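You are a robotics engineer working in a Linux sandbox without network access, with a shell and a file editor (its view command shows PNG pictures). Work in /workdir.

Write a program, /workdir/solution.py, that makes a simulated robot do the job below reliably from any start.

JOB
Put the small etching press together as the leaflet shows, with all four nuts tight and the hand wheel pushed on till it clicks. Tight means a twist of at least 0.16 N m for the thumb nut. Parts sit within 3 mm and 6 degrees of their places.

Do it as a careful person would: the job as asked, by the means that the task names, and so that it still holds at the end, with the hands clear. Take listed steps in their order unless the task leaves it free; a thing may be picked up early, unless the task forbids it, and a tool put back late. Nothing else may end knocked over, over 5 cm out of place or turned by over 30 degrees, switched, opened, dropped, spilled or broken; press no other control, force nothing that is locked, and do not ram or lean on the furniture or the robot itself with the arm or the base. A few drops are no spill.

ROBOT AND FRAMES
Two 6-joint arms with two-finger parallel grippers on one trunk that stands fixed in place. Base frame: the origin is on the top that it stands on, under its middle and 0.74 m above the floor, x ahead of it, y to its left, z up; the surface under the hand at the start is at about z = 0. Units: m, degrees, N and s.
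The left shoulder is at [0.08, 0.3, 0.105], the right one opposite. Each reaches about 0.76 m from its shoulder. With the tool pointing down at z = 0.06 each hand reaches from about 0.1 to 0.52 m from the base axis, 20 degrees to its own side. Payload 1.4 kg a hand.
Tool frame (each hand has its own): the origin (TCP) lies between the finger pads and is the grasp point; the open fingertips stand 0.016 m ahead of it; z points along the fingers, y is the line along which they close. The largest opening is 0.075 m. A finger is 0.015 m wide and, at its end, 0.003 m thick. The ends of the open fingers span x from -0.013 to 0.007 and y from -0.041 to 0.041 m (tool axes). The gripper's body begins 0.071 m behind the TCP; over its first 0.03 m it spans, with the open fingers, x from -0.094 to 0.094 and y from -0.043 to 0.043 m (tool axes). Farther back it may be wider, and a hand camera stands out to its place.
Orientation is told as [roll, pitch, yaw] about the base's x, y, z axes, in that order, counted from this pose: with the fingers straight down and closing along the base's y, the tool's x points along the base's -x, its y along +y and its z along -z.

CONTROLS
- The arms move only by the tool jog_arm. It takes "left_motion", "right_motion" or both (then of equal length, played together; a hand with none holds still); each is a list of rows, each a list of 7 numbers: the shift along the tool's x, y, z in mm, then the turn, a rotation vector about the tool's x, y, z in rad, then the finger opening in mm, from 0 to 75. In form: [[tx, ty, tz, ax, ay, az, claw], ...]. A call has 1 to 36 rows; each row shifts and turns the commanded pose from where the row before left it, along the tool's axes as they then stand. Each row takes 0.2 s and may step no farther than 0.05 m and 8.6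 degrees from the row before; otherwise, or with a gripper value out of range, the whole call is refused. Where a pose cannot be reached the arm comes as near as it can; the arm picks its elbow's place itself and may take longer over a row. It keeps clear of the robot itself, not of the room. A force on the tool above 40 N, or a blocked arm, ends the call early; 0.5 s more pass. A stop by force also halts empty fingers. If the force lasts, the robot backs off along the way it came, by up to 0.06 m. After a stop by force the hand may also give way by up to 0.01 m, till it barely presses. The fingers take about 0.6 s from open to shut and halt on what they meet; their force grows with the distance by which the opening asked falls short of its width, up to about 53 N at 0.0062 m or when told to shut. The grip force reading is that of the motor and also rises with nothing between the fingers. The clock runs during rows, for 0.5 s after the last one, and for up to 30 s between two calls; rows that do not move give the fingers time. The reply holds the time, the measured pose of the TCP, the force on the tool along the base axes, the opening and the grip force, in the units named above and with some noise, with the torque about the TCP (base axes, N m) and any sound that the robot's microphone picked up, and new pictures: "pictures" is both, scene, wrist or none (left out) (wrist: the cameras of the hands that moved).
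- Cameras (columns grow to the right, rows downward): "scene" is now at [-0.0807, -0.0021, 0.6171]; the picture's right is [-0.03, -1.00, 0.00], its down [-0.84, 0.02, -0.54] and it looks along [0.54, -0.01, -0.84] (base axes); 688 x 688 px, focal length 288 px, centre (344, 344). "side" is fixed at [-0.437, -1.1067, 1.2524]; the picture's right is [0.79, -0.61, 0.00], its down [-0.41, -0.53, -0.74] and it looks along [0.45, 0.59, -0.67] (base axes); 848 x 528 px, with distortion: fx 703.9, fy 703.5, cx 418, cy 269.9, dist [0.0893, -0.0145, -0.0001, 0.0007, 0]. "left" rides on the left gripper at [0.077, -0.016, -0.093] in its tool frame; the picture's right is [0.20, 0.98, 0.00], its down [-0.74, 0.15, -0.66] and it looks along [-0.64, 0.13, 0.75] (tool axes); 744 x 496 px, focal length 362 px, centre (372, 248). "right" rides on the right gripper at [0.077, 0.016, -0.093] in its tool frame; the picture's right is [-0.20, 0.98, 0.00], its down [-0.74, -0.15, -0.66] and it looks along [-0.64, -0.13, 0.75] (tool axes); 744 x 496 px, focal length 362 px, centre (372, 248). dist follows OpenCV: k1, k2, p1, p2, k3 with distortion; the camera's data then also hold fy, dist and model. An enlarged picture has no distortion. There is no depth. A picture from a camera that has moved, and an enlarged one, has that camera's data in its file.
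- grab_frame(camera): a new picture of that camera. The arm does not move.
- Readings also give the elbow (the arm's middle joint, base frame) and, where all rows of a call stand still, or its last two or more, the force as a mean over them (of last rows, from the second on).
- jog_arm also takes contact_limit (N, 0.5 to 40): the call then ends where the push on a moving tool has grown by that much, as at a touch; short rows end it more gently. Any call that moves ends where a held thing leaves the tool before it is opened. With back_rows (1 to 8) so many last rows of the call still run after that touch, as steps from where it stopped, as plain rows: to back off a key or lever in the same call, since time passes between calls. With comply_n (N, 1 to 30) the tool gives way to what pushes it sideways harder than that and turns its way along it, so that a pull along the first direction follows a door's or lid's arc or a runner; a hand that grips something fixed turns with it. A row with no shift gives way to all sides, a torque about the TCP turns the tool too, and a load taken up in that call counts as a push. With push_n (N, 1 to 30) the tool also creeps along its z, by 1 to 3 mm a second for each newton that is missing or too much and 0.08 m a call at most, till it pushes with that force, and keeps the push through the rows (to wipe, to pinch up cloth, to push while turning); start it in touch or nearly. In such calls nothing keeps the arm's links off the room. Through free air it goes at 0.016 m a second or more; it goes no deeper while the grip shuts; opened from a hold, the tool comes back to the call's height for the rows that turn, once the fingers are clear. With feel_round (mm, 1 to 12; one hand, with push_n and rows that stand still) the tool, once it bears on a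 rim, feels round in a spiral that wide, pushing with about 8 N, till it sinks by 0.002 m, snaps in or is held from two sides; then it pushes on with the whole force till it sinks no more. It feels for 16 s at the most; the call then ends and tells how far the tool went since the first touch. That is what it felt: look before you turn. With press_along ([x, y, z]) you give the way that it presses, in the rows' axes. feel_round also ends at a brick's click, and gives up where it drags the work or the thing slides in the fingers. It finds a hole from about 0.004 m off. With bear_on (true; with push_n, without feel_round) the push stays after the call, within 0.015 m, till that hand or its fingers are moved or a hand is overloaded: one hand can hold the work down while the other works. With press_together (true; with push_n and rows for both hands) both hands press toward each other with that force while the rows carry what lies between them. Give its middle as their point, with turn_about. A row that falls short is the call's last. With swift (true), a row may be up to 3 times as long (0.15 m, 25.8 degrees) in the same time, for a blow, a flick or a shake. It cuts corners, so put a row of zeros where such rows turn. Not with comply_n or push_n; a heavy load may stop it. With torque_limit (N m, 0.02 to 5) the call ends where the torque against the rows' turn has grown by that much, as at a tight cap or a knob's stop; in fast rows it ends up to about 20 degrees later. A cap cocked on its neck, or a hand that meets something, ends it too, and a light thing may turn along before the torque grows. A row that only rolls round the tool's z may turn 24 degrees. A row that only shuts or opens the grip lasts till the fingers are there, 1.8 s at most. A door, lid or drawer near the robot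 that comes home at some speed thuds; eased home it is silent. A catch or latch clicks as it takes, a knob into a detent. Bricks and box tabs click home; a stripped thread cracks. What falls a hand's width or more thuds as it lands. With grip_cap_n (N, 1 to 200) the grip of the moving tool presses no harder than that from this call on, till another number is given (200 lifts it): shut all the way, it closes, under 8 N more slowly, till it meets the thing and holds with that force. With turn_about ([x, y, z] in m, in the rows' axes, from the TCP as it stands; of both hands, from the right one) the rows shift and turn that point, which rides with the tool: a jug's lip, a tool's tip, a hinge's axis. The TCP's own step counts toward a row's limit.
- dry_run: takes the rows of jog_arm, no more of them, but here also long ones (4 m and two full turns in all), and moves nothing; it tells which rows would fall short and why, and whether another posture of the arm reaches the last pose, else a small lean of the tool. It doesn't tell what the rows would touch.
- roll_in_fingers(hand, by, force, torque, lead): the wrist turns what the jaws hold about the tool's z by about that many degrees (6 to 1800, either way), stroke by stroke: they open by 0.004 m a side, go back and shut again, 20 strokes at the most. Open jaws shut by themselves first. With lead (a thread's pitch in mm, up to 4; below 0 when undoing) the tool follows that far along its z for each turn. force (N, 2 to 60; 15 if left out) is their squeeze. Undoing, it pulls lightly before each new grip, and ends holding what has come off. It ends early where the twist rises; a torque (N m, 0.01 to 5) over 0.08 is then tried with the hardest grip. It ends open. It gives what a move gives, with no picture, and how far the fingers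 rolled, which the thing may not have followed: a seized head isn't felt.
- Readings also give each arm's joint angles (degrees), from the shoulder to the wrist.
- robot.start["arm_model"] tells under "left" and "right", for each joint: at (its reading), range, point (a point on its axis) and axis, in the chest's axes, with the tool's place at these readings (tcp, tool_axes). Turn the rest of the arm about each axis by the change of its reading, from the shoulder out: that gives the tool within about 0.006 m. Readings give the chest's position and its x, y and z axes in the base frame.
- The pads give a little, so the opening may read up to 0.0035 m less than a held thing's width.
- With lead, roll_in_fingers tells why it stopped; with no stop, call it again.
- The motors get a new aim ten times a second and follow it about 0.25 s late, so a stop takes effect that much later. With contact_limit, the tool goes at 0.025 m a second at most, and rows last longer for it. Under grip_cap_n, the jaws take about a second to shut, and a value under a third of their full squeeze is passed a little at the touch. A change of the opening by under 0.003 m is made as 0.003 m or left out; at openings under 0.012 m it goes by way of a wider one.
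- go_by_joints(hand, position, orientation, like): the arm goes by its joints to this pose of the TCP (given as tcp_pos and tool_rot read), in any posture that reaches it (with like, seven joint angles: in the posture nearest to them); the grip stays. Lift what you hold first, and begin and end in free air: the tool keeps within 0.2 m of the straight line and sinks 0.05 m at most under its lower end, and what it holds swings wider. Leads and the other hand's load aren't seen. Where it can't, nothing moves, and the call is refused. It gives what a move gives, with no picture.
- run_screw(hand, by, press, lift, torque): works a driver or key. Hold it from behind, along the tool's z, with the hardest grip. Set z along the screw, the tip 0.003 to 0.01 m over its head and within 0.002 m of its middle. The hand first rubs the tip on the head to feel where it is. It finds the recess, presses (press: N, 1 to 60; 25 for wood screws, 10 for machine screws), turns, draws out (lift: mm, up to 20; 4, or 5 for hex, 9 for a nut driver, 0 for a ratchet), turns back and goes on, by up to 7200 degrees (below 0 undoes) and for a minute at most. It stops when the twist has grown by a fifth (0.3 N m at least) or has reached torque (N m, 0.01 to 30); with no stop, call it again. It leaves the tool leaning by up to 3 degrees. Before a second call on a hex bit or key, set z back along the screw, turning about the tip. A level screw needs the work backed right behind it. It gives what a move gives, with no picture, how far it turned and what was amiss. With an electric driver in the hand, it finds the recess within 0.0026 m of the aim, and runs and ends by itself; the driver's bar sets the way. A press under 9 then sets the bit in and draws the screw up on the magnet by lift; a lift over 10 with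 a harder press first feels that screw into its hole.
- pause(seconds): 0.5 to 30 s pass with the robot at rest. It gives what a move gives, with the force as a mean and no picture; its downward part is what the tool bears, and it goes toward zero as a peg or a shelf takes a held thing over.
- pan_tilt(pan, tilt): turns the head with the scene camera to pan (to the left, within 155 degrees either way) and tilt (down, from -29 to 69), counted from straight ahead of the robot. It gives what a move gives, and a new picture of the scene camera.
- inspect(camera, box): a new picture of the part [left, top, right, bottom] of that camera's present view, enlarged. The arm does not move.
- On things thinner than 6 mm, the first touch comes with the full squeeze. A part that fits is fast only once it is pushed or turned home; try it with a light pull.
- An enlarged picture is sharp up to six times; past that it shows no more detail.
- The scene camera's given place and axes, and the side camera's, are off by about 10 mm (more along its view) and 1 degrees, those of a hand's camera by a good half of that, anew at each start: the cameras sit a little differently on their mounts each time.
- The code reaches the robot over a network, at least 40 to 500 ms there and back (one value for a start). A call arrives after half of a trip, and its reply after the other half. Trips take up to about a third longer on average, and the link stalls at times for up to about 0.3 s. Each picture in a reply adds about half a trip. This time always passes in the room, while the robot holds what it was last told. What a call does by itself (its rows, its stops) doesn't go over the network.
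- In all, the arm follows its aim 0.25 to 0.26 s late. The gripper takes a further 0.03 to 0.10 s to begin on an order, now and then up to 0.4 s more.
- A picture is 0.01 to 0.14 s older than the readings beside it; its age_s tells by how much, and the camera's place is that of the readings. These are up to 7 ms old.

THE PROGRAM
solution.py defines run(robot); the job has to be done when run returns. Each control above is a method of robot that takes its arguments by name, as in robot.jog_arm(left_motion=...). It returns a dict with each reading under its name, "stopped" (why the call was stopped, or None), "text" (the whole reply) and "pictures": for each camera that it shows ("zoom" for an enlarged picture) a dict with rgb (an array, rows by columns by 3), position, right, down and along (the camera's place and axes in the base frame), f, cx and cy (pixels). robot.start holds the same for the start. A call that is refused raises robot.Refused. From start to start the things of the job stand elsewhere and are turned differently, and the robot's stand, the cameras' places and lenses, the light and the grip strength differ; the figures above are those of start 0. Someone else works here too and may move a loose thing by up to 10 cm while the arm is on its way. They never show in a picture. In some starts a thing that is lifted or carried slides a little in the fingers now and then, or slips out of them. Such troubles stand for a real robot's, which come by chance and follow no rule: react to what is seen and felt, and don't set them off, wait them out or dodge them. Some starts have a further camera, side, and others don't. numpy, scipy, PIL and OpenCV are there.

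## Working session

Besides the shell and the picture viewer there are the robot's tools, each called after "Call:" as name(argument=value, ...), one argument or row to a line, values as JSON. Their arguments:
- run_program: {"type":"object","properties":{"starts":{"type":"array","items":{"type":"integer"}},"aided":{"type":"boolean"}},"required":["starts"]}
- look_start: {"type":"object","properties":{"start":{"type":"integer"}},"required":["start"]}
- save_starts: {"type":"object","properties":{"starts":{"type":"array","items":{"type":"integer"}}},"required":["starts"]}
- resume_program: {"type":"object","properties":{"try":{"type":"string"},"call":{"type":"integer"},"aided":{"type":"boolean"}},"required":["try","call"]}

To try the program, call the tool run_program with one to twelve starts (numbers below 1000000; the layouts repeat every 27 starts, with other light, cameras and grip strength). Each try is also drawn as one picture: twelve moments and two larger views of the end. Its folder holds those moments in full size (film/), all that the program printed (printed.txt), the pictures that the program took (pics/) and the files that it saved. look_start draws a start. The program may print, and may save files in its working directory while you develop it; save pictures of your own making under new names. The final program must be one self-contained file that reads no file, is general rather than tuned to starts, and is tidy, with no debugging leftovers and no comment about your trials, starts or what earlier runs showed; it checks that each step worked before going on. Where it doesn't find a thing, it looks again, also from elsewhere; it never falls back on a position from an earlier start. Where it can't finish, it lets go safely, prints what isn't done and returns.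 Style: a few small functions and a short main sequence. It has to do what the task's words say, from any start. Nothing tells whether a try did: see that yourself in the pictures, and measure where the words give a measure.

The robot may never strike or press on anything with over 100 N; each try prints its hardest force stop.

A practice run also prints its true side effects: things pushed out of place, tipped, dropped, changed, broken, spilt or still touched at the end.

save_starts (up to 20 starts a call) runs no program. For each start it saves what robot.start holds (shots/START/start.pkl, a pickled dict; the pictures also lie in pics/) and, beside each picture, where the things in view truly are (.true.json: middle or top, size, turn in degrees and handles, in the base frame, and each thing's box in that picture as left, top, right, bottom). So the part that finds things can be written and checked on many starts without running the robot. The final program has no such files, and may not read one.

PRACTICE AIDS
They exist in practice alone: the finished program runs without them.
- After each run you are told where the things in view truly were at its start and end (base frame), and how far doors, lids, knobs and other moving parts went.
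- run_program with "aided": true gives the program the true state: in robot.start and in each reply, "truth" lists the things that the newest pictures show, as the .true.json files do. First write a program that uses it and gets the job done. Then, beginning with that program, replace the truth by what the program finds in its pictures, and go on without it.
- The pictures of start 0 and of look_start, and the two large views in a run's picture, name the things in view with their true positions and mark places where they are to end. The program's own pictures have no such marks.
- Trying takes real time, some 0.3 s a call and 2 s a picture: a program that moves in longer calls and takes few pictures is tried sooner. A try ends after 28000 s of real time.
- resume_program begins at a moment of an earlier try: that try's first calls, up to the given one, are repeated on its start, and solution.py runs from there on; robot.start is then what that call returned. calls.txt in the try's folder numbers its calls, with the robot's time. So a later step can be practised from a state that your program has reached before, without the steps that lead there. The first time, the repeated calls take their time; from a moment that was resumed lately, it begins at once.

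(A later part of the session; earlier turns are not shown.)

```bash
cd /workdir/dev; cat p_1geo.py p_2vis.py
```

```text
"""Assemble the small etching press.

Every part has a solid model that is matched to the edges in the pictures. The hand cameras measure
the held part against the frame, and the arms are steered joint by joint through their friction.
"""
import contextlib
import copy
import functools
import itertools
from typing import NamedTuple

import cv2
import numpy as np
from numpy.linalg import inv, norm
from scipy.optimize import least_squares
from scipy.spatial import ConvexHull
from scipy.spatial.transform import Rotation

MM = 1e-3
DEG = np.pi / 180


class Trouble(Exception):
    """A step did not work out."""


# ---------------------------------------------------------------- poses (4 x 4, metres)

def rot(vector):
    return Rotation.from_rotvec(vector).as_matrix()


def pose(turn=np.eye(3), place=(0, 0, 0)):
    out = np.eye(4)
    out[:3, :3], out[:3, 3] = turn, place
    return out


def shift(x=0, y=0, z=0):
    return pose(place=(x, y, z))


def along(at, distance):
    """A shift along a pose's z."""
    return shift(*at[:3, 2] * distance)


def spin(axis, degrees):
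    return pose(Rotation.from_euler(axis, degrees, degrees=True).as_matrix())


def twist(step):
    return pose(rot(step[3:]), step[:3])


def untwist(a):
    return np.r_[a[:3, 3], Rotation.from_matrix(a[:3, :3]).as_rotvec()]


def apply(a, points):
    return np.asarray(points) @ a[:3, :3].T + a[:3, 3]


def between(a, b, share):
    return a @ twist(share * untwist(inv(a) @ b))


def gap(a, b):
    """The shift and the turn that lead from a to b, along the outer axes."""
    return np.r_[b[:3, 3] - a[:3, 3], Rotation.from_matrix(b[:3, :3] @ a[:3, :3].T).as_rotvec()]


def yaw_of(a):
    return np.arctan2(a[1, 0], a[0, 0]) / DEG


def wrap(degrees):
    return (degrees + 180) % 360 - 180


def flat(x, y, z, yaw=0):
    return shift(x, y, z) @ spin('z', yaw)


def upright(a, z=0):
    return flat(*a[:2, 3], z, yaw_of(a))


def pinch(x, y, z, heading, lean=0):
    """A tool pose with the fingertips at this point; lean tips the fingers away from the camera."""
    return flat(x, y, z, heading) @ spin('y', 180 - lean) @ shift(z=-15.5 * MM)


# ---------------------------------------------------------------- solid models (given in mm)

def box(xs, ys, zs):
    return [(x, y, z) for x in xs for y in ys for z in zs]


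def drum(rings, at=(0, 0, 0), axis=2, sides=32):
    t = np.arange(sides) * 2 * np.pi / sides
    points = [np.c_[r * np.cos(t), r * np.sin(t), np.full(sides, h)] for r, h in rings]
    return np.roll(np.vstack(points), axis - 2, 1) + at


def hull_edges(corners, step):
    """Points along the edges of a convex piece: place, direction and both faces' normals."""
    hull, rows = ConvexHull(corners), []
    for i, (face, others) in enumerate(zip(hull.simplices, hull.neighbors)):
        for j, other in enumerate(others):
            n1, n2 = hull.equations[[i, other], :3]
            if other > i and n1 @ n2 < 0.9999:
                a, b = corners[np.delete(face, j)]
                count = max(1, round(norm(b - a) / step))
                rows += [np.r_[a + (b - a) * (k + .5) / count, (b - a) / norm(b - a), n1, n2] for k in range(count)]
    return np.array(rows)


def ring_edges(radius, x, y, z):
    t = np.arange(20) * np.pi / 10
    out, up = np.c_[np.cos(t), np.sin(t), 0 * t], np.tile([0, 0, 1 if z else -1], (len(t), 1))
    return np.c_[(out * radius + (x, y, z)) * MM, np.cross(up, out), up, up]


class Shape:
    """Convex pieces with their edges; plain pieces only hide things, rings are circles on top or at z = 0."""

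    def __init__(self, pieces, plain=(), rings=(), step=2.0):
        corners = [np.array(piece, float) * MM for piece in (*pieces, *plain)]
        self.corners = np.vstack(corners)
        self.planes = [np.unique(ConvexHull(c).equations.round(7), axis=0) for c in corners]
        edges = [self.exposed(hull_edges(c, step * MM), k) for k, c in enumerate(corners[:len(pieces)])]
        self.edges = np.vstack(edges + [ring_edges(*ring) for ring in rings])

    def exposed(self, edges, own):
        for a, b in ((6, 9), (9, 6)):
            for k, planes in enumerate(self.planes):
                beside = edges[:, :3] + .2 * MM * (edges[:, a:a + 3] - .5 * edges[:, b:b + 3])
                edges = edges[((beside @ planes[:, :3].T + planes[:, 3]).max(1) > 0) | (k == own)]
        return edges

    def plus(self, other, at):
        """This shape with another on it that hides some of its edges."""
        both = copy.copy(self)
        both.planes = self.planes + [planes @ inv(at) for planes in other.planes]
        return both

    def foot(self, at):
        """The point under the shape's middle, as low as its lowest corner."""
        corners = apply(at, self.corners)
        return np.r_[corners.mean(0)[:2], corners[:, 2].min()]

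    def laid(self, turn, foot=(0, 0, 0)):
        return shift(*foot - self.foot(turn)) @ turn

    def hides(self, eye, points):
        rays = points - eye
        end, hidden = 1 - .4 * MM / norm(rays, axis=1), np.zeros(len(points), bool)
        for planes in self.planes:
            slope = rays @ planes[:, :3].T + 1e-13
            t = -(planes[:, :3] @ eye + planes[:, 3] + .03 * MM) / slope
            hidden |= np.where(slope < 0, t, 0).max(1, initial=0) < np.minimum(np.where(slope > 0, t, 9).min(1), end)
        return hidden

    def seen_from(self, eye):
        """The visible edge points, and how much each counts: outlines more than creases."""
        e = self.edges
        rays = (eye - e[:, :3]) / norm(eye - e[:, :3], axis=1)[:, None]
        a, b, bend = (e[:, 6:9] * rays).sum(1), (e[:, 9:] * rays).sum(1), (e[:, 6:9] * e[:, 9:]).sum(1)
        facing = np.minimum(a, b) > .15
        weight = np.where((a * b < 0) | facing & (bend > .9999), 1, .4 * (facing & (bend < .8)))
        keep = weight > 0
        keep[keep] = ~self.hides(eye, e[keep, :3])
        return e[keep], weight[keep]


def frame_shape():
    pieces = [box((-99.6, 99.6), (-54.4, 54.4), (1.4, 6.7))]
    for a in (1, -1):
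        pieces += [box((a * 75.2, a * 84.9), (-33.5, 33.5), (6.7, 38.2)),
                   box((-5.6, 5.6), (a * 35.1, a * 46.9), (6.7, 19.6))]
        for b in (1, -1):
            post = ((5.6, 6.7), (43.6, 6.7), (35.7, 77.6), (8.2, 77.6), (5.6, 74.9))
            pieces += [[(a * x, b * y, z) for y in (35.1, 46.9) for x, z in post],
                       drum([(3.2, 77.6), (3.2, 98), (1.8, 100)], (a * 26, b * 41, 0), sides=16),
                       box((a * 75.2, a * 84.9), (b * 30.8, b * 33.5), (38.2, 42.9))]
    return Shape(pieces, step=2.5)


def roller_shape(front, collar=()):
    return Shape([drum([(12.5, -33.7), (14, -32.2), (14, 32.2), (12.5, 33.7)], axis=1),
                  drum([(5, -33.7), (5, -49.8), (4, -50.8)], axis=1, sides=16),
                  drum([(5, 33.7), (5, front - 1), (4, front)], axis=1, sides=16), *collar])


@functools.cache
def finger_shape(opening):
    tip, knee = box((-6.5, 5.5), (0, 2.76), (15.5,)), box((-27.4, 7.2), (0, 6.4), (-12.8,))
    root, block = box((-55.8, 7.2), (2.05, 19.3), (-44.1,)), box((-60, 7.3), (1.9, 22), (-44.1, -66))

    def both(*pieces):
        return [[(x, side * (y + opening / 2), z) for x, y, z in piece] for piece in pieces for side in (1, -1)]
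    return Shape(both(tip + knee, knee + root), both(block) + [box((-94, -15), (-62, 62), (-62, -100))], step=1.5)


SHAPES = {
    'frame': frame_shape(),
    'tray': Shape([box((-126.3, 126.3), (-126.3, 126.3), (0, 8))], step=5),
    'lower roller': roller_shape(51),
    'top roller': roller_shape(71, [drum([(7.5, 50.7), (7.5, 53.5)], axis=1, sides=16)]),
    'bed plate': Shape([box((-100, 100), (-28, 28), (0, 6))]),
    'felt': Shape([box((-55, 55), (-26, 26), (0, 4))]),
    'bearing bar': Shape([box((-37, 37), (-8, 8), (0, 9.8)), box((-4.9, 4.9), (-5.7, 5.7), (-9, 0))],
                         rings=[(3.7, x, 0, 9.8) for x in (26, -26)]),
    'thumb nut': Shape([drum([(11.3, 4.1), (11.3, 14)]), drum([(7, 0), (7, 4.1)], sides=20)],
                       rings=[(3.2, 0, 0, 14), (3.2, 0, 0, 0)]),
    'hand wheel': Shape([drum([(26, 17), (28, 19), (28, 26.2), (26, 28.2)]), drum([(10, 0), (10, 17)])],
                        rings=[(7.8, 0, 0, 29), (22, 0, 0, 28.2), (5.1, 0, 0, 0)]),
}


# ---------------------------------------------------------------- matching models to pictures

class View:
    """A picture, where its camera is taken to be, and the shapes that stand in the way."""

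    def __init__(self, picture, place=None, blockers=()):
        self.rgb, self.f = picture['rgb'], picture['f']
        self.centre = np.array([picture['cx'], picture['cy']]) - .5
        self.size = np.array(self.rgb.shape[1::-1])
        self.pose = camera_pose(picture) if place is None else place
        self.blockers = list(blockers)
        self.smooth = cv2.GaussianBlur(self.rgb.astype(np.float32), (0, 0), .8)

    def move(self, place):
        self.blockers = [(shape, place @ inv(self.pose) @ at) for shape, at in self.blockers]
        self.pose = place

    def pixels(self, points):
        local = (points - self.pose[:3, 3]) @ self.pose[:3, :3]
        return local[..., :2] / np.maximum(local[..., 2:], MM) * self.f + self.centre

    def outline(self, shape, at):
        """The visible edge points of a shape, their pixels, their normals in the picture, their weights."""
        eye = self.pose[:3, 3]
        edges, weight = shape.seen_from(apply(inv(at), eye))
        points = apply(at, edges[:, :3])
        pixels = self.pixels(points)
        keep = ((pixels > 4) & (pixels < self.size - 5)).all(1)
        for other, place in self.blockers:
            keep[keep] = ~other.hides(apply(inv(place), eye), apply(inv(place), points[keep]))
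        along = self.pixels(points + .1 * MM * edges[:, 3:6] @ at[:3, :3].T) - pixels
        normals = along[:, ::-1] * (1, -1) / (norm(along, axis=1)[:, None] + 1e-12)
        return edges[keep, :3], pixels[keep], normals[keep], weight[keep]

    def nearest(self):
        """For each of twelve directions and each pixel, the nearest edge of that direction."""
        gx, gy = (cv2.Sobel(np.sqrt(self.smooth), -1, k, 1 - k) * 12.5 for k in (1, 0))
        edge = cv2.Canny(gx.astype(np.int16), gy.astype(np.int16), 12, 24, L2gradient=True) > 0
        angle, maps = .5 * np.arctan2(2 * (gx * gy).sum(2), (gx * gx - gy * gy).sum(2)), []
        for way in np.arange(12) * np.pi / 12:
            on = edge & (np.abs(np.sin(angle - np.float32(way))) < .3)
            on[0, 0] = True
            label = cv2.distanceTransformWithLabels(np.uint8(~on), cv2.DIST_L2, 5, labelType=cv2.DIST_LABEL_PIXEL)[1]
            maps.append(np.argwhere(on)[:, ::-1].astype(np.int16)[label - 1])
        return np.array(maps)

    def probe(self, pixels, normals, reach):
        """How far along each normal the best edge lies, and how strong it is."""
        steps = np.arange(-reach - 1, reach + 1.1, .5)
        line = pixels[:, None] + steps[:, None] * normals[:, None]
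        profile = sum(cv2.remap(self.smooth, np.float32(line + side * normals[:, None, ::-1] * (1, -1)), None,
                                cv2.INTER_LINEAR, borderMode=cv2.BORDER_REPLICATE) for side in (-1.5, 0, 1.5)) / 3
        slope = norm((profile[:, 2:] - profile[:, :-2]) / np.sqrt(4 * profile.mean(1, keepdims=True) + 20), axis=2)
        a, b, c, steps = slope[:, :-2], slope[:, 1:-1], slope[:, 2:], steps[2:-2]
        merit = np.sqrt(b) * ((b >= a) & (b > c)) * np.exp(-(steps / reach) ** 2)
        best = np.arange(len(pixels)), merit.argmax(1)
        a, b, c = a[best], b[best], c[best]
        return steps[best[1]] + .25 * (a - c) / np.minimum(a - 2 * b + c, -1e-6), b * (merit[best] > 0)

    def slopes(self, at, points, normals, freedom):
        start = self.pixels(apply(at, points))
        moved = [self.pixels(apply(at @ twist(way * 1e-3), points)) for way in freedom]
        return ((np.array(moved) - start) * normals).sum(2).T * 1e3


def camera_pose(picture):
    axes = np.c_[picture['right'], picture['down'], picture['along']]
    return pose(Rotation.from_matrix(axes).as_matrix(), picture['position'])


def freedom(at, about, shifts, turns):
    """Twists of a thing at a pose that shift it (mm) along and turn it (degrees) about another pose's axes."""
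    change, sizes = inv(at) @ about, np.r_[np.ones(3) * shifts * MM, np.ones(3) * turns * DEG]
    return np.array([untwist(change @ twist(way * 1e-3) @ inv(change)) * 1e3 for way in np.diag(sizes) if way.any()])


def search(view, shape, at, ways, tries):
    """Slide many guesses onto the nearest edges; gives the best as amounts of the ways."""
    points, _, normals, weight = view.outline(shape, at)
    points, normals, weight = (a[::len(points) // 200 + 1] for a in (points, normals, weight))
    slopes, weight = view.slopes(at, points, normals, ways), weight * 12 / weight.sum()
    squares = (slopes[:, :, None] * slopes[:, None]).reshape(len(points), -1)
    direction = np.round(np.arctan2(normals[:, 1], normals[:, 0]) * 12 / np.pi).astype(int) % 12
    guesses = np.random.default_rng(0).normal(size=(tries, len(ways))) * np.linspace(0, 1.8, tries)[:, None]
    for scale in (12, 9, 7, 5, 4, 4, 3, 3, 2, 2, 1.5):
        steps = guesses @ ways
        pixels = view.pixels(apply(at, points @ rot(steps[:, 3:]).transpose(0, 2, 1) + steps[:, None, :3]))
        cell = np.clip(pixels.round(), 0, view.size - 1).astype(int)
        miss = view.nearest[direction, cell[..., 1], cell[..., 0]] - pixels
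        close = 1 / (1 + (miss ** 2).sum(2) / scale ** 2)
        order = np.argsort(.02 * (guesses ** 2).sum(1) - close @ weight)
        trust = close ** 2 * weight * 4 / scale ** 2
        stiffness = (trust @ squares).reshape(len(guesses), len(ways), -1) + .3 * np.eye(len(ways))
        pull = (trust * (miss * normals).sum(2)) @ slopes - .1 * guesses
        guesses = (guesses + np.linalg.solve(stiffness, pull[..., None])[..., 0])[order[:max(20, len(order) * 3 // 4)]]
    return guesses[0]


def match(view, shape, at, ways, tries=400):
    """The pose near a guess at which a shape fits the picture, and the share of its edges that are there."""
    if len(view.outline(shape, at)[0]) < 15:
        return at, 0.
    amounts = search(view, shape, at, ways, tries)
    at = at @ twist(amounts @ ways)
    for reach in (5, 4, 3, 2, 2):
        points, pixels, normals, weight = view.outline(shape, at)
        if len(points) < 15:
            return at, 0.
        offset, strength = view.probe(pixels, normals, reach)
        slopes, more = view.slopes(at, points, normals, ways), np.zeros(len(ways))
        for _ in range(4):
            rest = offset - slopes @ more
            trust = np.clip((strength - .15) / .6, 0, 1) / (1 + (rest / (.35 * reach)) ** 2) ** 2 / (.6 * reach) ** 2
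            stiffness = slopes.T @ (slopes * trust[:, None]) + np.eye(len(ways))
            more = np.linalg.solve(stiffness, slopes.T @ (trust * offset) - amounts)
        amounts, at = amounts + more, at @ twist(more @ ways)
    return at, np.average((np.abs(rest) < 1.2) & (strength > .25), weights=weight)


def best(fits):
    return max(fits, key=lambda fit: fit[1])
```

```bash
cd /workdir/dev; cat p_3arm.py p_4find.py
```

```text
# ---------------------------------------------------------------- arms

HIGH = .14  # the tool clears the frame at this height
JOINTS = [0, 1, 3, 4, 5, 6]
FRICTION = np.array([.69, 1.32, 1.13, 1.18, 1.33, .9]) * DEG  # how far the command leads a moving joint
PLAY = np.array([.21, .06, .05, .06, .19, .09]) * DEG  # how far its reading leads it
RUN_UP = np.array([.9, .8, 1, -1, 1.7, 1.2]) * DEG  # a shorter move sticks and jumps
STIFFNESS = np.array([75, 80, 80, 10, 10, 6])  # N m per radian
LIKELY_ERRORS = (.01, .01, .01, .04, .04, .05, .008, .008, .004)  # of the joints' zeros and the shoulder's place


def ease(count):
    return .5 - .5 * np.cos(np.linspace(0, np.pi, count + 1)[1:])


class Arm:
    """One arm. Joint angles count as the motors do; poses are the true ones, as far as they are known."""

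    def __init__(self, robot, side):
        self.robot, self.side = robot, side
        model, chest = robot.start['arm_model'][side], np.array(robot.start['chest position'])
        self.home = np.radians(model['at'])[JOINTS]
        self.low, self.high = (np.radians(model['range'])[JOINTS] + (2.5 * DEG, -2.5 * DEG)).T
        self.points, self.axes = np.array(model['point'])[JOINTS] + chest, np.array(model['axis'])[JOINTS]
        self.tool = pose(Rotation.from_matrix(np.transpose(model['tool_axes'])).as_matrix(), model['tcp'] + chest)
        self.errors, self.sightings, self.frame, self.held = np.zeros(9), [], None, np.eye(4)
        self.command, self.bias, self.claw, self.adrift = self.home, np.zeros(6), 75, False
        self.read(robot.start)
        self.command = self.aim = self.q
        self.mount = inv(self.chain(self.q)[0]) @ camera_pose(robot.start['pictures'][side])

    def chain(self, q):
        """The tool's pose by the motors, and its Jacobian."""
        at, axes, points = np.eye(4), [], []
        for turn, axis, point in zip(rot(self.axes * (q - self.home)[:, None]), self.axes, self.points):
            axes.append(at[:3, :3] @ axis)
            points.append(apply(at, point))
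            at = at @ pose(turn, point - turn @ point)
        at = at @ self.tool
        return at, np.vstack([np.cross(axes, at[:3, 3] - points).T, np.transpose(axes)])

    def solve(self, goal, q, low=-np.inf, high=np.inf):
        """Joint angles for a pose; at a joint's end the tool leans rather than miss the place."""
        weight = np.array([1, 1, 1, .03, .03, .03])
        for _ in range(40):
            at, jacobian = self.chain(q)
            miss, jacobian, free = weight * gap(at, goal), jacobian * weight[:, None], np.ones(6, bool)
            for _ in range(2):
                used = jacobian * free
                step = np.linalg.solve(used.T @ used + 1e-7 * np.eye(6), used.T @ miss)
                free &= ~((q >= high) & (step > 0) | (q <= low) & (step < 0))
            q = np.clip(q + step * .3 / max(.3, np.abs(step).max()), low, high)
            if np.abs(step).max() < 1e-5:
                break
        return q

    def place(self, q, errors=None):
        errors = self.errors if errors is None else errors
        return shift(*errors[6:]) @ self.chain(q + errors[:6])[0]

    def joints(self, goal, near=None):
        offset = self.errors[:6]
        near = self.posture(goal) if near is None else near
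        return self.solve(shift(*-self.errors[6:]) @ goal, near + offset, self.low + offset, self.high + offset) - offset

    def distance(self, at):
        return norm(at[:2, 3] - self.points[0, :2])

    def reaches(self, goal):
        return norm(gap(self.place(self.joints(goal)), goal) / (.002, .002, .002, .04, .04, .04)) < 1

    def strain(self, goal):
        """How awkward a pose is: a rolled wrist counts a little, joints at their ends count a lot."""
        q = self.joints(goal)
        ends = np.maximum(6 * DEG - np.minimum(q - self.low, self.high - q), 0).sum()
        return .1 * q[5] ** 2 + 5 * ends + 30 * norm(gap(self.place(q), goal) * (10, 10, 10, 1, 1, 1))

    def posture(self, goal):
        """Rough joint angles for a pose, with the elbow up."""
        out = goal[:3, 3] - .1 * goal[:3, 2] - self.points[0]
        bearing, heading = np.arctan2(out[1], out[0]), np.arctan2(-goal[0, 1], goal[1, 1])
        roll = wrap((heading - bearing) / DEG) * DEG
        return np.array([bearing * np.sign(self.axes[0, 2]), .2, 1.6, 1.2, np.pi / 2, -roll * np.sign(self.axes[0, 2])])

    @property
    def pose(self):
        return self.place(self.q)

    def read(self, reply):
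        turn = Rotation.from_euler('xyz', reply[self.side + '_tool_rot'], degrees=True).as_matrix()
        at = pose(turn, reply[self.side + '_tcp_pos']) @ spin('y', 180)
        q = self.solve(at, np.radians(reply[self.side + '_joint angles'])[JOINTS])
        self.q = q - PLAY * np.clip((self.command - q - self.bias) / (FRICTION - PLAY), -1, 1)
        self.width, self.reply = reply[self.side + '_width'] / MM, reply

    def learn(self, frame):
        """Fit the joints' offsets so that the frame, seen from many postures, stands upright and in one place."""
        in_tool = inv(self.pose) @ frame
        self.sightings = [s for s in self.sightings if np.abs(s[0] - self.q).max() > 4 * DEG][-11:] + [(self.q, in_tool)]

        def misses(errors):
            seen = np.array([gap(upright(frame), self.place(q, errors) @ at) for q, at in self.sightings])
            seen -= seen.mean(0) * (1, 1, 0, 0, 0, 1)
            return np.r_[np.ravel(seen / (MM, MM, MM, .005, .005, .012)), errors / LIKELY_ERRORS]
        self.errors = least_squares(misses, self.errors, loss='soft_l1', x_scale=.01, max_nfev=8).x
        return self.pose @ in_tool

    def rows(self, commands):
        """Rows for jog_arm that pass through these commanded joint angles, and the angles of each row."""
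        steps = [self.command]
        for command in commands:
            change = gap(self.chain(steps[-1])[0], self.chain(command)[0])
            count = int(max(norm(change[:3]) / .04, norm(change[3:]) / .135)) + 1
            steps += list(np.linspace(steps[-1], command, count + 1)[1:])
        return self.moves(steps), steps[1:]

    def moves(self, steps):
        poses = [self.chain(q)[0] for q in steps]
        moves = [untwist(inv(a) @ b) / (MM, MM, MM, 1, 1, 1) for a, b in zip(poses, poses[1:])]
        return [[*move.tolist(), float(self.claw)] for move in moves]

    def clears(self, goals):
        """Whether the arm can go through these poses without meeting the robot itself."""
        angles = [self.joints(goal) for goal in goals]
        rows = self.moves([*np.linspace(self.command, angles[0], 13), *angles[1:]])
        return 'fall short' not in self.robot.dry_run(**{self.side + '_motion': rows})['text']

    def send(self, commands, **options):
        rows, steps = self.rows(commands)
        for k in range(0, len(rows), 36):
            reply = self.robot.jog_arm(**{self.side + '_motion': rows[k:k + 36]}, **options)
            self.command = steps[k:k + 36][-1]
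            self.read(reply)
            if reply['stopped'] or 'out of reach' in reply['text']:
                self.lose_track()
                raise Trouble(f"the {self.side} arm was stopped ({reply['stopped'] or 'out of reach'})")

    def lose_track(self):
        self.command, self.bias, self.adrift = self.q, np.zeros(6), True

    def reset(self):
        """In free air: make sure of the command, which the robot changes by itself at a stop or a release."""
        if np.abs(self.bias).max() > 2.2 * DEG:
            self.lose_track()
        if self.adrift:
            at, self.adrift = self.chain(self.command)[0] @ spin('y', 180), False
            with contextlib.suppress(self.robot.Refused):
                self.read(self.robot.go_by_joints(
                    hand=self.side, position=at[:3, 3].tolist(), like=self.reply[self.side + '_joint angles'],
                    orientation=Rotation.from_matrix(at[:3, :3]).as_euler('xyz', degrees=True).tolist()))

    def follow(self, path, free=True, **options):
        """Move through these joint angles, each joint led by its friction and its load."""
        start, commands = self.q, []
        lead, way, anchor = np.clip(self.command - start - self.bias, -.6 * FRICTION, .6 * FRICTION), np.zeros(6), start
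        idle = np.abs(np.array(path) - start).max(0) < .2 * DEG
        for q in path:
            moves = (np.abs(q - anchor) > .03 * DEG) & ~idle
            way, anchor = np.where(moves, np.sign(q - anchor), way), np.where(moves, q, anchor)
            lead = np.where(moves, way * FRICTION, lead)
            commands.append(np.clip(anchor + self.bias + lead, self.low - 2 * DEG, self.high + 2 * DEG))
        self.send(commands, **options)
        went = free & (np.abs(np.array(path) - path[-1]).max(0) > .7 * DEG)
        self.bias = self.bias + went * np.clip(.6 * (self.command - self.q - lead - self.bias), -.7 * DEG, .7 * DEG)
        self.aim = np.where(idle, self.aim, self.command - lead - self.bias)

    def line(self, goal, step=.01, free=True):
        start, path = self.pose, [self.q]
        change = gap(start, goal)
        for share in ease(int(max(norm(change[:3]) / step, norm(change[3:]) / step / 7)) + 3):
            path.append(self.joints(between(start, goal, share), path[-1]))
        self.follow(path[1:], free)

    def miss(self, goal):
        """Where the held thing is, seen from its goal."""
        return untwist(inv(goal) @ self.pose @ self.held)

    def run_up(self, q, run):
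        """Come to these angles from one side, so that the friction is the same each time."""
        count = int(np.abs(q - run - self.q).max() / .03) + 3
        self.follow([self.q + (q - run - self.q) * share for share in ease(count)] + list(np.linspace(q - run, q, 7)[1:]))

    def approach(self, goal):
        q = self.joints(goal @ inv(self.held), self.q)
        run = np.linalg.solve(self.chain(q)[1], np.r_[goal[:3, 2] * -.006, 0, 0, 0])
        self.run_up(q, np.where(np.abs(run) > .5 * DEG, np.sign(run) * np.maximum(np.abs(run), np.abs(RUN_UP)), RUN_UP))
        if norm(gap(self.pose, self.place(q))[:3]) > .014:
            raise Trouble(f'the {self.side} hand is held up')

    def nudge(self, goal):
        """Make good the held thing's sideways miss with the wrist alone."""
        at, jacobian = self.chain(self.q + self.errors[:6])
        speeds = jacobian[:3] + np.cross(jacobian[3:].T, at[:3, :3] @ self.held[:3, 3]).T
        slopes = np.vstack([goal[:3, :2].T @ speeds, goal[:3, 2] @ jacobian[3:]])
        change = np.r_[0, 0, 0, np.linalg.solve(slopes[:, 3:], -self.miss(goal)[[0, 1, 5]])]
        moves = np.abs(change) > np.array([1, 1, 1, .08, .08, .4]) * DEG
        self.run_up(np.where(moves, self.aim + .6 * change, self.q), RUN_UP * moves)

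    def steer(self, look, within, tries=14):
        """Bring the held thing to the goal that look() finds in each new picture, that closely across its z."""
        for _ in range(tries):
            goal = look()
            miss = self.miss(goal)
            note('STEER', fmt(miss))
            if max(norm(miss[:2]), abs(miss[2]), norm(miss[3:5]) * .07) > max(2.5 * MM, within):
                self.approach(goal)
            elif norm(miss[[0, 1, 5]] * (1, 1, .025)) > within:
                self.nudge(goal)
            else:
                return goal
        return look()

    def dip(self, depth):
        """Go down by the shoulder alone, which is straight down at the height of the studs."""
        change = np.eye(6)[1] * -depth / self.chain(self.q)[1][2, 1]
        self.follow(np.linspace(self.q, self.q + change, 7)[1:], False)

    def slide(self, goal, height, step=.002, free=False):
        """Take the held thing straight to a height over its goal."""
        self.line(goal @ shift(z=height) @ inv(self.held), step, free)

    def lower(self, goal):
        """Take the held thing toward its goal until it bears on something; gives the height that is left."""
        while True:
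            height = self.miss(goal)[2]
            step = np.clip(height + .004, .004, .01)
            self.slide(goal, height - step)
            left = self.miss(goal)[2]
            note('LOWER', fmt(self.miss(goal)))
            if height - left < .3 * step or left < -.002:
                return left

    def swing(self, goal):
        change = self.joints(goal) - self.q
        count = int(np.abs(change / (.07, .07, .07, .1, .1, .12)).max()) + 4
        self.follow([self.q + change * share for share in ease(count)])

    def travel(self, goal, height):
        """Go up to a height, over, and down to the goal."""
        def raised(at):
            return shift(z=max(0, height - at[2, 3])) @ at
        if self.pose[2, 3] < height - .01:
            self.line(raised(self.pose), .02)
        self.reset()
        self.swing(raised(goal))
        if goal[2, 3] < height - MM:
            self.line(goal, .02)

    def drag(self, goals):
        """Take a load along: the command leads by more and more, until the joints keep up."""
        last = self.q
        for goal in goals + goals[-1:] * 8:
            if norm(gap(self.pose, goals[-1]) / (.007, .007, 1, 1, 1, .04)) < 1:
                return
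            lead, last = self.command - last + .7 * (last - self.q), self.joints(goal, self.q)
            self.send([np.clip(last + np.clip(lead, -.25, .25), self.low, self.high)])

    def park(self, outward=85):
        bearing = outward if self.side == 'left' else -outward
        self.travel(flat(*self.points[0, :2], 0, bearing) @ pinch(.26, 0, .135, 0), HIGH)

    def relax(self):
        """Take the push out of the command."""
        self.bias = np.zeros(6)
        for _ in range(2):
            self.send(np.linspace(self.command, self.q, 3)[1:])

    def grip(self, opening, force=200):
        self.claw, self.adrift = opening, self.adrift or self.claw == 0
        with contextlib.suppress(Trouble):
            self.send([self.command], grip_cap_n=force)

    def view(self, blockers=()):
        picture = self.robot.grab_frame(camera=self.side)['pictures'][self.side]
        return View(picture, self.pose @ self.mount, [(finger_shape(round(self.width)), self.pose), *blockers])

    def find_fingers(self):
        """Measure where the camera sits on the hand."""
        view = self.view()
        view.blockers = []
        seen, score = match(view, finger_shape(round(self.width, 1)), self.pose, freedom(self.pose, view.pose, 5, .5), 800)
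        if score > .8:
            self.mount = inv(seen) @ view.pose
        return score > .8


# ---------------------------------------------------------------- finding things

# Against the table's: log of red to green, of blue to green and of brightness; then how far each strays.
COLOURS = {
    'table': (0, 0, -.15, .08, .06, .25), 'shade': (.2, -.1, -1.8, .2, .16, .5), 'brown': (.3, -.09, -.85, .13, .09, .4),
    'blue': (-.49, .41, -1.25, .22, .15, .6), 'grey': (-.06, .12, -1.1, .1, .08, .7),
    'green': (-.24, 0, -1, .1, .1, .45), 'white': (-.07, .13, .3, .08, .07, .2),
    'brass': (.15, -.6, -.5, .15, .25, .8), 'red': (.78, .06, -.55, .3, .12, .6),
}
LOOKS = {  # the sets of colours that it may show, the height at which it lies, and the height of its middle
    'frame': (['blue', 'blue green white'], 0, .02), 'tray': (['brown shade green white brass red'], 0, .01),
    'bed plate': (['green'], .013, .016), 'felt': (['white'], .013, .015), 'hand wheel': (['red'], .003, .025),
    'bearing bar': (['brass'], .016, .022), 'lower roller': (['grey', 'grey white table'], .019, .019),
    'thumb nut': (['grey', 'grey shade'], .003, .011),
}
ROUND = {'thumb nut': .8, 'hand wheel': .7}  # a poorer fit than this may mean that it does not stand upright
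TABLE = np.dstack(np.meshgrid(np.arange(.62, 0, -MM), np.arange(.64, -.68, -MM), 0, indexing='ij'))


def ways_to_lie(shape, at):
    """How else a round part may lie there: upright, on a tray's rim, tipped over, on its side or upside down."""
    tilts = [(0, 0), (180, 0), *itertools.product((26, 46, 90), range(0, 360, 45))]
    return [shape.laid(spin('z', turn) @ spin('x', tilt) @ spin('z', -turn), shape.foot(at)) for tilt, turn in tilts]


class Overhead(View):
    """Pictures taken from one place, redrawn as one that looks straight down, and sorted by colour."""

    def __init__(self, views):
        eye, rgb = views[0].pose[:3, 3], np.zeros(TABLE.shape, np.uint8)
        for view in views:
            cv2.remap(view.rgb, np.float32(view.pixels(TABLE)), None, cv2.INTER_LINEAR, rgb, cv2.BORDER_TRANSPARENT)
        cy, cx, _ = (TABLE[0, 0] - eye) / MM + .5
        super().__init__(dict(rgb=rgb, f=eye[2] / MM, cx=cx, cy=cy), flat(*eye, -90) @ spin('x', 180))
        red, green, blue = np.log(self.smooth[::2, ::2] + 3).transpose(2, 0, 1)
        tint, self.open = np.dstack([red - green, blue - green, (red + green + blue) / 3]), rgb[::2, ::2].max(2)
        shown = tint[self.open > 0]
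        tint -= np.median(shown[shown[:, 2] > np.quantile(shown[:, 2], .6)], 0)
        costs = [(((tint - c[:3]) / c[3:]) ** 2 / 2 + np.log(c[3:])).sum(2) for c in COLOURS.values()]
        self.colours = np.array(list(COLOURS))[np.argmin(costs, 0)]

    def cells(self, points):
        return tuple(np.clip(np.int32(self.pixels(points) / 2 + .5)[..., ::-1], 0, np.subtract(self.open.shape, 1)).T)

    def cover(self, points):
        """Look for nothing more where these points appear."""
        cv2.fillConvexPoly(self.open, cv2.convexHull(np.int32(self.pixels(points) / 2 + .5)), 0)

    def sunk(self, seen, height):
        """A pose set upright and moved along the line of sight to a height."""
        eye = self.pose[:3, 3]
        return flat(*eye + (seen[:3, 3] - eye) * (eye[2] - height) / (eye[2] - seen[2, 3]), yaw_of(seen))

    def blobs(self, name, count):
        """Poses at which a thing's footprint covers its colour and its surroundings do not, and how well."""
        (colours, height, middle), corners, merits = LOOKS[name], SHAPES[name].corners, []
        size, eye = int(norm(corners[:, :2], axis=1).max() / .002) + 6, self.pose[:3, 3]
        patches = [np.float32(np.isin(self.colours, some.split())) for some in colours]
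        for yaw in range(0, 180, 10):
            inside = np.zeros((2 * size + 1,) * 2, np.float32)
            outline = size - apply(spin('z', yaw), corners)[:, 1::-1] / .002
            cv2.fillConvexPoly(inside, cv2.convexHull(np.int32(outline.round())), 1)
            ring = cv2.dilate(inside, np.ones((9, 9))) - inside
            kernel = inside / inside.sum() - ring / ring.sum()
            merits.append(np.max([cv2.filter2D(patch, -1, kernel) for patch in patches], 0))
        places = eye + (TABLE[::2, ::2] - eye) * (eye[2] - middle) / (self.f * MM)
        merit = np.max(merits, 0) * (self.open > 0) * (np.abs(places[..., :2] - (.3, 0)) < (.24, .62)).all(2)
        for _ in range(count):
            cell = np.unravel_index(merit.argmax(), merit.shape)
            if merit[cell] > .15:
                yield flat(*places[cell][:2], height, 10 * np.argmax([m[cell] for m in merits])), merit[cell]
            merit[norm(places - places[cell], axis=2) < size * .0015] = 0

    def fit(self, shape, guess, spread=1, lean=0):
        ways = np.vstack([freedom(guess, guess, (4 * spread, 4 * spread, 0), (lean, lean, 4 * spread)),
                          freedom(guess, shift(*self.pose[:3, 3]), (0, 0, 10), 0)])
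        return match(self, shape, guess, ways, 200 * spread ** 2)

    def trays(self):
        fits = [best(self.fit(SHAPES['tray'], guess @ spin('z', turn), 2) for turn in (0, 30, -30))
                for guess, _ in self.blobs('tray', 3)]
        return [self.sunk(seen, 0) for seen, score in fits if score > .5]

    def clutter(self, tray):
        """The points in a tray at which something other than its floor shows."""
        points = apply(tray, MM * np.array(box(range(-110, 111, 4), range(-110, 111, 4), (10,))))
        return points[~np.isin(self.colours[self.cells(points)], ('brown', 'shade'))]

    def find(self, name, count):
        """The likeliest poses of a kind of part, by colour and edges together."""
        shape, nut, fits, found = SHAPES[name], name == 'thumb nut', [], []
        for guess, merit in self.blobs(name, count and count + 4):
            seen, score = self.fit(shape, guess)
            if score < ROUND.get(name, 0):
                seen, score = best([(seen, score + .05)] + [self.fit(shape, at, 1, 6) for at in ways_to_lie(shape, guess)])
            fits.append((seen, merit + score))
        for seen, merit in sorted(fits, key=lambda fit: -fit[1]):
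            free = self.open[self.cells(apply(seen, shape.corners.mean(0)))]
            if free and merit > (1.4 if nut else 1.2) and len(found) < count:
                self.cover(apply(seen, shape.corners))
                found.append(self.sunk(shape.laid(np.eye(4), shape.foot(seen)) if name in ROUND else seen, LOOKS[name][1]))
        return found

    def parts(self, names):
        """The poses of these parts by their names. The top roller is told by its brass collar."""
        kinds = [name.replace('top', 'lower') for name in names]
        found = {name: self.find(name, kinds.count(name)) for name in LOOKS if name not in ('frame', 'tray')}
        collar = MM * np.array(box(range(-8, 9, 2), range(48, 58, 2), (5,)))
        rollers, found['lower roller'], found['top roller'] = found['lower roller'], [], []
        for at in rollers:
            ends = (at, at @ spin('z', 180))
            at, brass = best((end, (self.colours[self.cells(apply(end, collar))] == 'brass').sum()) for end in ends)
            found['top roller' if brass > 3 else 'lower roller'].append(at)
        return {name: places if len(places) <= names.count(name) else [] for name, places in found.items()}


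def label_side(view, frame):
    """How much more of the yellow WHEEL SIDE label lies on the blue base toward the frame's +y than toward its -y."""
    points = MM * np.array(box(range(-20, 21, 2), (50.5, -50.5), (6.8,)))
    points = points[~SHAPES['frame'].hides(apply(inv(frame), view.pose[:3, 3]), points)]
    cells = np.int32(view.pixels(apply(frame, points)).round())
    shown = ((cells >= 0) & (cells < view.size)).all(1)
    red, _, blue = view.smooth[cells[shown, 1], cells[shown, 0]].T
    return np.sign(red - blue) @ np.sign(points[shown, 1])


def head_view(robot, arms):
    """The table in three enlarged pictures of the head's camera, without the shoulders."""
    scene, tiles = View(robot.pan_tilt(pan=0, tilt=57)['pictures']['scene']), []
    for y in (.38, -.02, -.42):
        half = .4 * scene.f
        middle = np.clip(scene.pixels(np.array([.27, y, 0])), half, scene.size - half)
        tiles.append(robot.inspect(camera='scene', box=np.int32([*middle - half, *middle + half]).tolist()))
    table = Overhead([View(tile['pictures']['zoom']) for tile in tiles])
    for arm in arms:
        for piece in (drum([(45, 0), (45, 150)]), box((-35, 35), (-100, 100), (0,))):
            table.cover(MM * np.array(piece) + arm.points[0] * (1, 1, 0))
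    return table
```

```bash
cd /workdir/dev; cat p_5job.py
```

```text
# ---------------------------------------------------------------- what is known of the table

class Job:
    """The frame with what is mounted on it, and the loose things."""

    def __init__(self, robot, parts):
        self.robot, self.todo = robot, list(parts)
        self.left, self.right = self.arms = Arm(robot, 'left'), Arm(robot, 'right')
        self.frame, self.built, self.trays, self.clutter, self.loose = None, SHAPES['frame'], [], [], {}
        self.drift = np.eye(4)  # from where the head sees things to where they are noted
        self.noted = None  # the frame's pose among the noted things
        self.busy, self.brought, self.tried = None, None, []

    def other(self, arm):
        return self.right if arm is self.left else self.left

    def use(self, arm):
        """Get the other arm out of the way."""
        if self.busy not in (None, arm):
            self.busy.park()
        self.busy = arm
        return arm

    def frame_for(self, arm):
        return self.frame if arm.frame is None else arm.frame

    def offset(self, arm):
        """From where things are noted to where this arm finds them."""
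        return shift(*gap(self.noted, self.frame_for(arm))[:2])

    def see_frame(self, arm, view, spread=1.):
        """The frame's pose in a picture of this arm, which also teaches the arm its errors."""
        guess = self.frame_for(arm)
        ways = np.vstack([freedom(guess, guess, (8, 8, 0), (0, 0, 3)), freedom(guess, view.pose, 3, 1.5)]) * spread
        seen, score = match(view, self.built, guess, ways, int(400 * spread ** 2) + 100)
        if score < .5:
            if spread > 3:
                raise Trouble('the frame is not where it was')
            self.frame_moved(guess)
            return self.see_frame(arm, view, 3.5)
        arm.frame = arm.learn(seen)
        view.move(arm.pose @ arm.mount)
        self.frame = upright(arm.frame)
        return arm.frame

    def frame_moved(self, to):
        self.frame = upright(to)
        for arm in self.arms:
            arm.frame, arm.sightings = None, []

    def posts(self, for_frame=False):
        """What stands about, as rows of x, y, radius and height. The frame keeps off the trays, a hand off their rims."""
        tray = np.array(box(np.linspace(-.124, .124, 32), np.linspace(-.124, .124, 32), (0,)))
        tray = tray[for_frame | (np.abs(tray).max(1) > .12)]
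        posts = [(*place[:2], .003, .02) for at in self.trays for place in apply(at, tray)]
        posts += [(.03, 0, .05, 1)] + [post for y in (1, -1) for post in ((.08, y * .3, .08, 1), (.06, y * .23, .04, .004))]
        for name, places in self.loose.items():
            posts += [(*at[:2, 3], .012 if name == 'thumb nut' else .028, at[2, 3] + .032) for at in places]
        for x, y, _ in [] if for_frame else box(np.linspace(-.08, .08, 9), (-.035, 0, .035), (0,)):
            posts.append((*apply(self.noted, (x, y, 0))[:2], .022, .11 if abs(x) < .03 else .055))
        return np.array(posts)


def room(posts, points):
    """How far points are from the posts that stand as high as they."""
    apart = norm(points[:, None, :2] - posts[:, :2], axis=2) - posts[:, 2]
    return np.where(points[:, 2:] < posts[:, 3], apart, 1).min(1)


def find_frame(job, table):
    known = [] if job.frame is None else [inv(job.drift) @ job.frame]
    guesses = known + [guess @ spin('z', turn) for guess, _ in table.blobs('frame', 2) for turn in (0, -25, 25)]
    seen, score = best(table.fit(job.built, guess, 2) for guess in guesses)
    if score < .5:
        raise Trouble('the frame is not to be seen')
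    table.cover(apply(seen, job.built.corners))
    table.move(shift(z=-seen[2, 3]) @ table.pose)  # the frame's size tells how high the camera is
    ends = (upright(seen), upright(seen) @ spin('z', 180))
    seen = max(ends, key=lambda at: label_side(table, at) + 10 * guesses[0][:3, 0] @ at[:3, 0] * len(known))
    if known and norm(gap(known[0], seen) / (.045, .045, 1, 1, 1, .15)) < 1:
        job.drift = shift(*gap(seen, job.frame)[:3])
    else:
        job.frame_moved(job.drift @ seen)
    job.noted = job.frame


def survey(job, outward=85):
    """Park the arms and find the frame, the trays and the parts that are still loose."""
    for arm in job.arms:
        arm.park(outward)
    table, job.busy = head_view(job.robot, job.arms), None
    find_frame(job, table)
    trays = [job.drift @ at for at in table.trays()]
    job.trays = trays + [old for old in job.trays if all(norm(gap(old, at)[:2]) > .2 for at in trays)]
    job.clutter = [point for at in job.trays for point in apply(job.drift, table.clutter(inv(job.drift) @ at))]
    found = table.parts([part.name for part in job.todo])
    job.loose = {name: [job.drift @ at for at in places] for name, places in found.items()}
    note('SURVEY', fmt(untwist(job.frame)), fmt(untwist(job.drift)), len(job.trays), {k: [(a[:2, 3] * 1e3).round().tolist() for a in v] for k, v in job.loose.items() if v})


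def seek(job, name):
    """A loose part's pose. Looks for it with the arms here and there, then through the hands' cameras."""
    for outward in (85, 110, 20):
        if not job.loose[name]:
            survey(job, outward)
    for arm, outward in itertools.product(job.arms, (60, 30, 0, -30, -60)):
        if not job.loose[name]:
            job.use(arm).park(outward)
            table = Overhead([arm.view()])
            table.cover(apply(job.frame_for(arm), job.built.corners))
            job.loose[name] = [inv(job.offset(arm)) @ at for at in table.parts([part.name for part in job.todo])[name]]
    if not job.loose[name]:
        raise Trouble(f'no {name} is to be seen')
    return job.loose[name].pop(0)


# ---------------------------------------------------------------- the frame

def frame_station(job):
    """The free spot nearest to the one where both arms reach down onto the frame, wheel side to the left."""
    rim, posts = np.array(box(np.linspace(-.1, .1, 9), (-.055, 0, .055), (0,))), job.posts(True)
    grid = box(np.arange(.21, .245, .01), np.arange(-.15, .15, .005), (0,))
    spots = [shift(x + max(y / 2, -y - .065, 0), y) for x, y, _ in grid]
    return max(spots, key=lambda at: 20 * min(room(posts, apply(at, rim)).min(), .015) - norm(at[:2, 3] - (.21, -.03)))


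def frame_route(job, station):
    """Poses of the frame on its way: to a spot with room, round, and on to the station."""
    spots = np.array(box(np.arange(.2, .3, .01), np.arange(-.2, .21, .005), (0,)))
    spot = spots[np.argmax(5 * np.minimum(room(job.posts(True), spots), .13) - norm(spots - station[:3, 3], axis=1)), :2]
    yaw, route = yaw_of(job.frame), [job.frame]
    for stop in ([flat(*spot, 0, yaw), shift(*spot)] if abs(yaw) > 20 else []) + [station]:
        start = route[-1]
        change = gap(start, stop)
        count = int(max(norm(change[:3]) / .015, norm(change[3:]) / .13)) + 1
        route += [between(start, stop, (k + 1) / count) for k in range(count)]
    return route


def best_hold(job, route):
    """The arm and the grip on an end wall that take the frame farthest along its route."""
    def progress(hold):
        arm, grip = hold
        tools = [at @ grip for at in route]
        away = [arm.distance(tool) for tool in tools]
        good = [arm.reaches(tool) and .15 < tool[0, 3] < .43 and far > .19 and abs(arm.joints(tool)[5]) < 1.85
                for tool, far in zip(tools, away)]
        count = (good + [False]).index(False)
        return count, -max(away[:count + 1])
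    holds = [(arm, pinch(x, 0, .017, heading)) for arm in job.arms for x in (.0796, -.0796) for heading in (90, -90)]
    hold = max(holds, key=progress)
    return *hold, route[:progress(hold)[0]]


def drag_frame(job, route):
    arm, grip, route = best_hold(job, route)
    if len(route) < 2:
        raise Trouble('no arm reaches the frame')
    job.use(arm).grip(45)
    arm.travel(shift(z=.105) @ job.frame @ grip, HIGH)
    view = arm.view()
    frame = job.see_frame(arm, view, 3)
    note('LABEL', label_side(view, frame))
    if label_side(view, frame) < -8:
        return job.frame_moved(frame @ spin('z', 180))
    arm.line(shift(z=.04) @ frame @ grip)
    frame = job.see_frame(arm, arm.view())
    arm.line(frame @ grip)
    arm.grip(0)
    held = inv(frame) @ arm.pose
    try:
        if not 7 < arm.width < 13:
            raise Trouble("the frame's end wall is not in the fingers")
        arm.drag([shift(z=MM) @ at @ held for at in route[1:]])
    finally:
        arm.relax()
        arm.grip(40)
        job.frame_moved(arm.pose @ inv(held))
        arm.line(shift(z=.105) @ job.frame @ grip, .02)
    job.see_frame(arm, arm.view(), 2)


def calibrate(job, arm):
    """Look at the frame from two postures."""
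    job.use(arm).grip(75)
    for heading, lean in ((-80 if arm.side == 'left' else 80, 15), (0, 8)):
        arm.travel(job.frame @ spin('z', heading) @ pinch(.025, 0, .13, 0, lean), HIGH)
        job.see_frame(arm, arm.view(), 2)
        note('CAL', np.degrees(arm.errors[:6]).round(1), arm.errors[6:] * 1e3)


def place_frame(job):
    """Bring the frame to where both arms reach down onto it, and let them measure it there."""
    station = frame_station(job)
    for within in np.linspace(.018, .035, 7):
        miss = gap(job.frame, station)
        note('FRAME', fmt(miss), tr(robot_log, 'press frame'))
        if norm(miss[:2]) < within and abs(miss[5]) < 7 * DEG:
            calibrate(job, job.right)
            calibrate(job, job.left)
            return survey(job)
        drag_frame(job, frame_route(job, station))
    raise Trouble('the frame could not be brought within reach')
```

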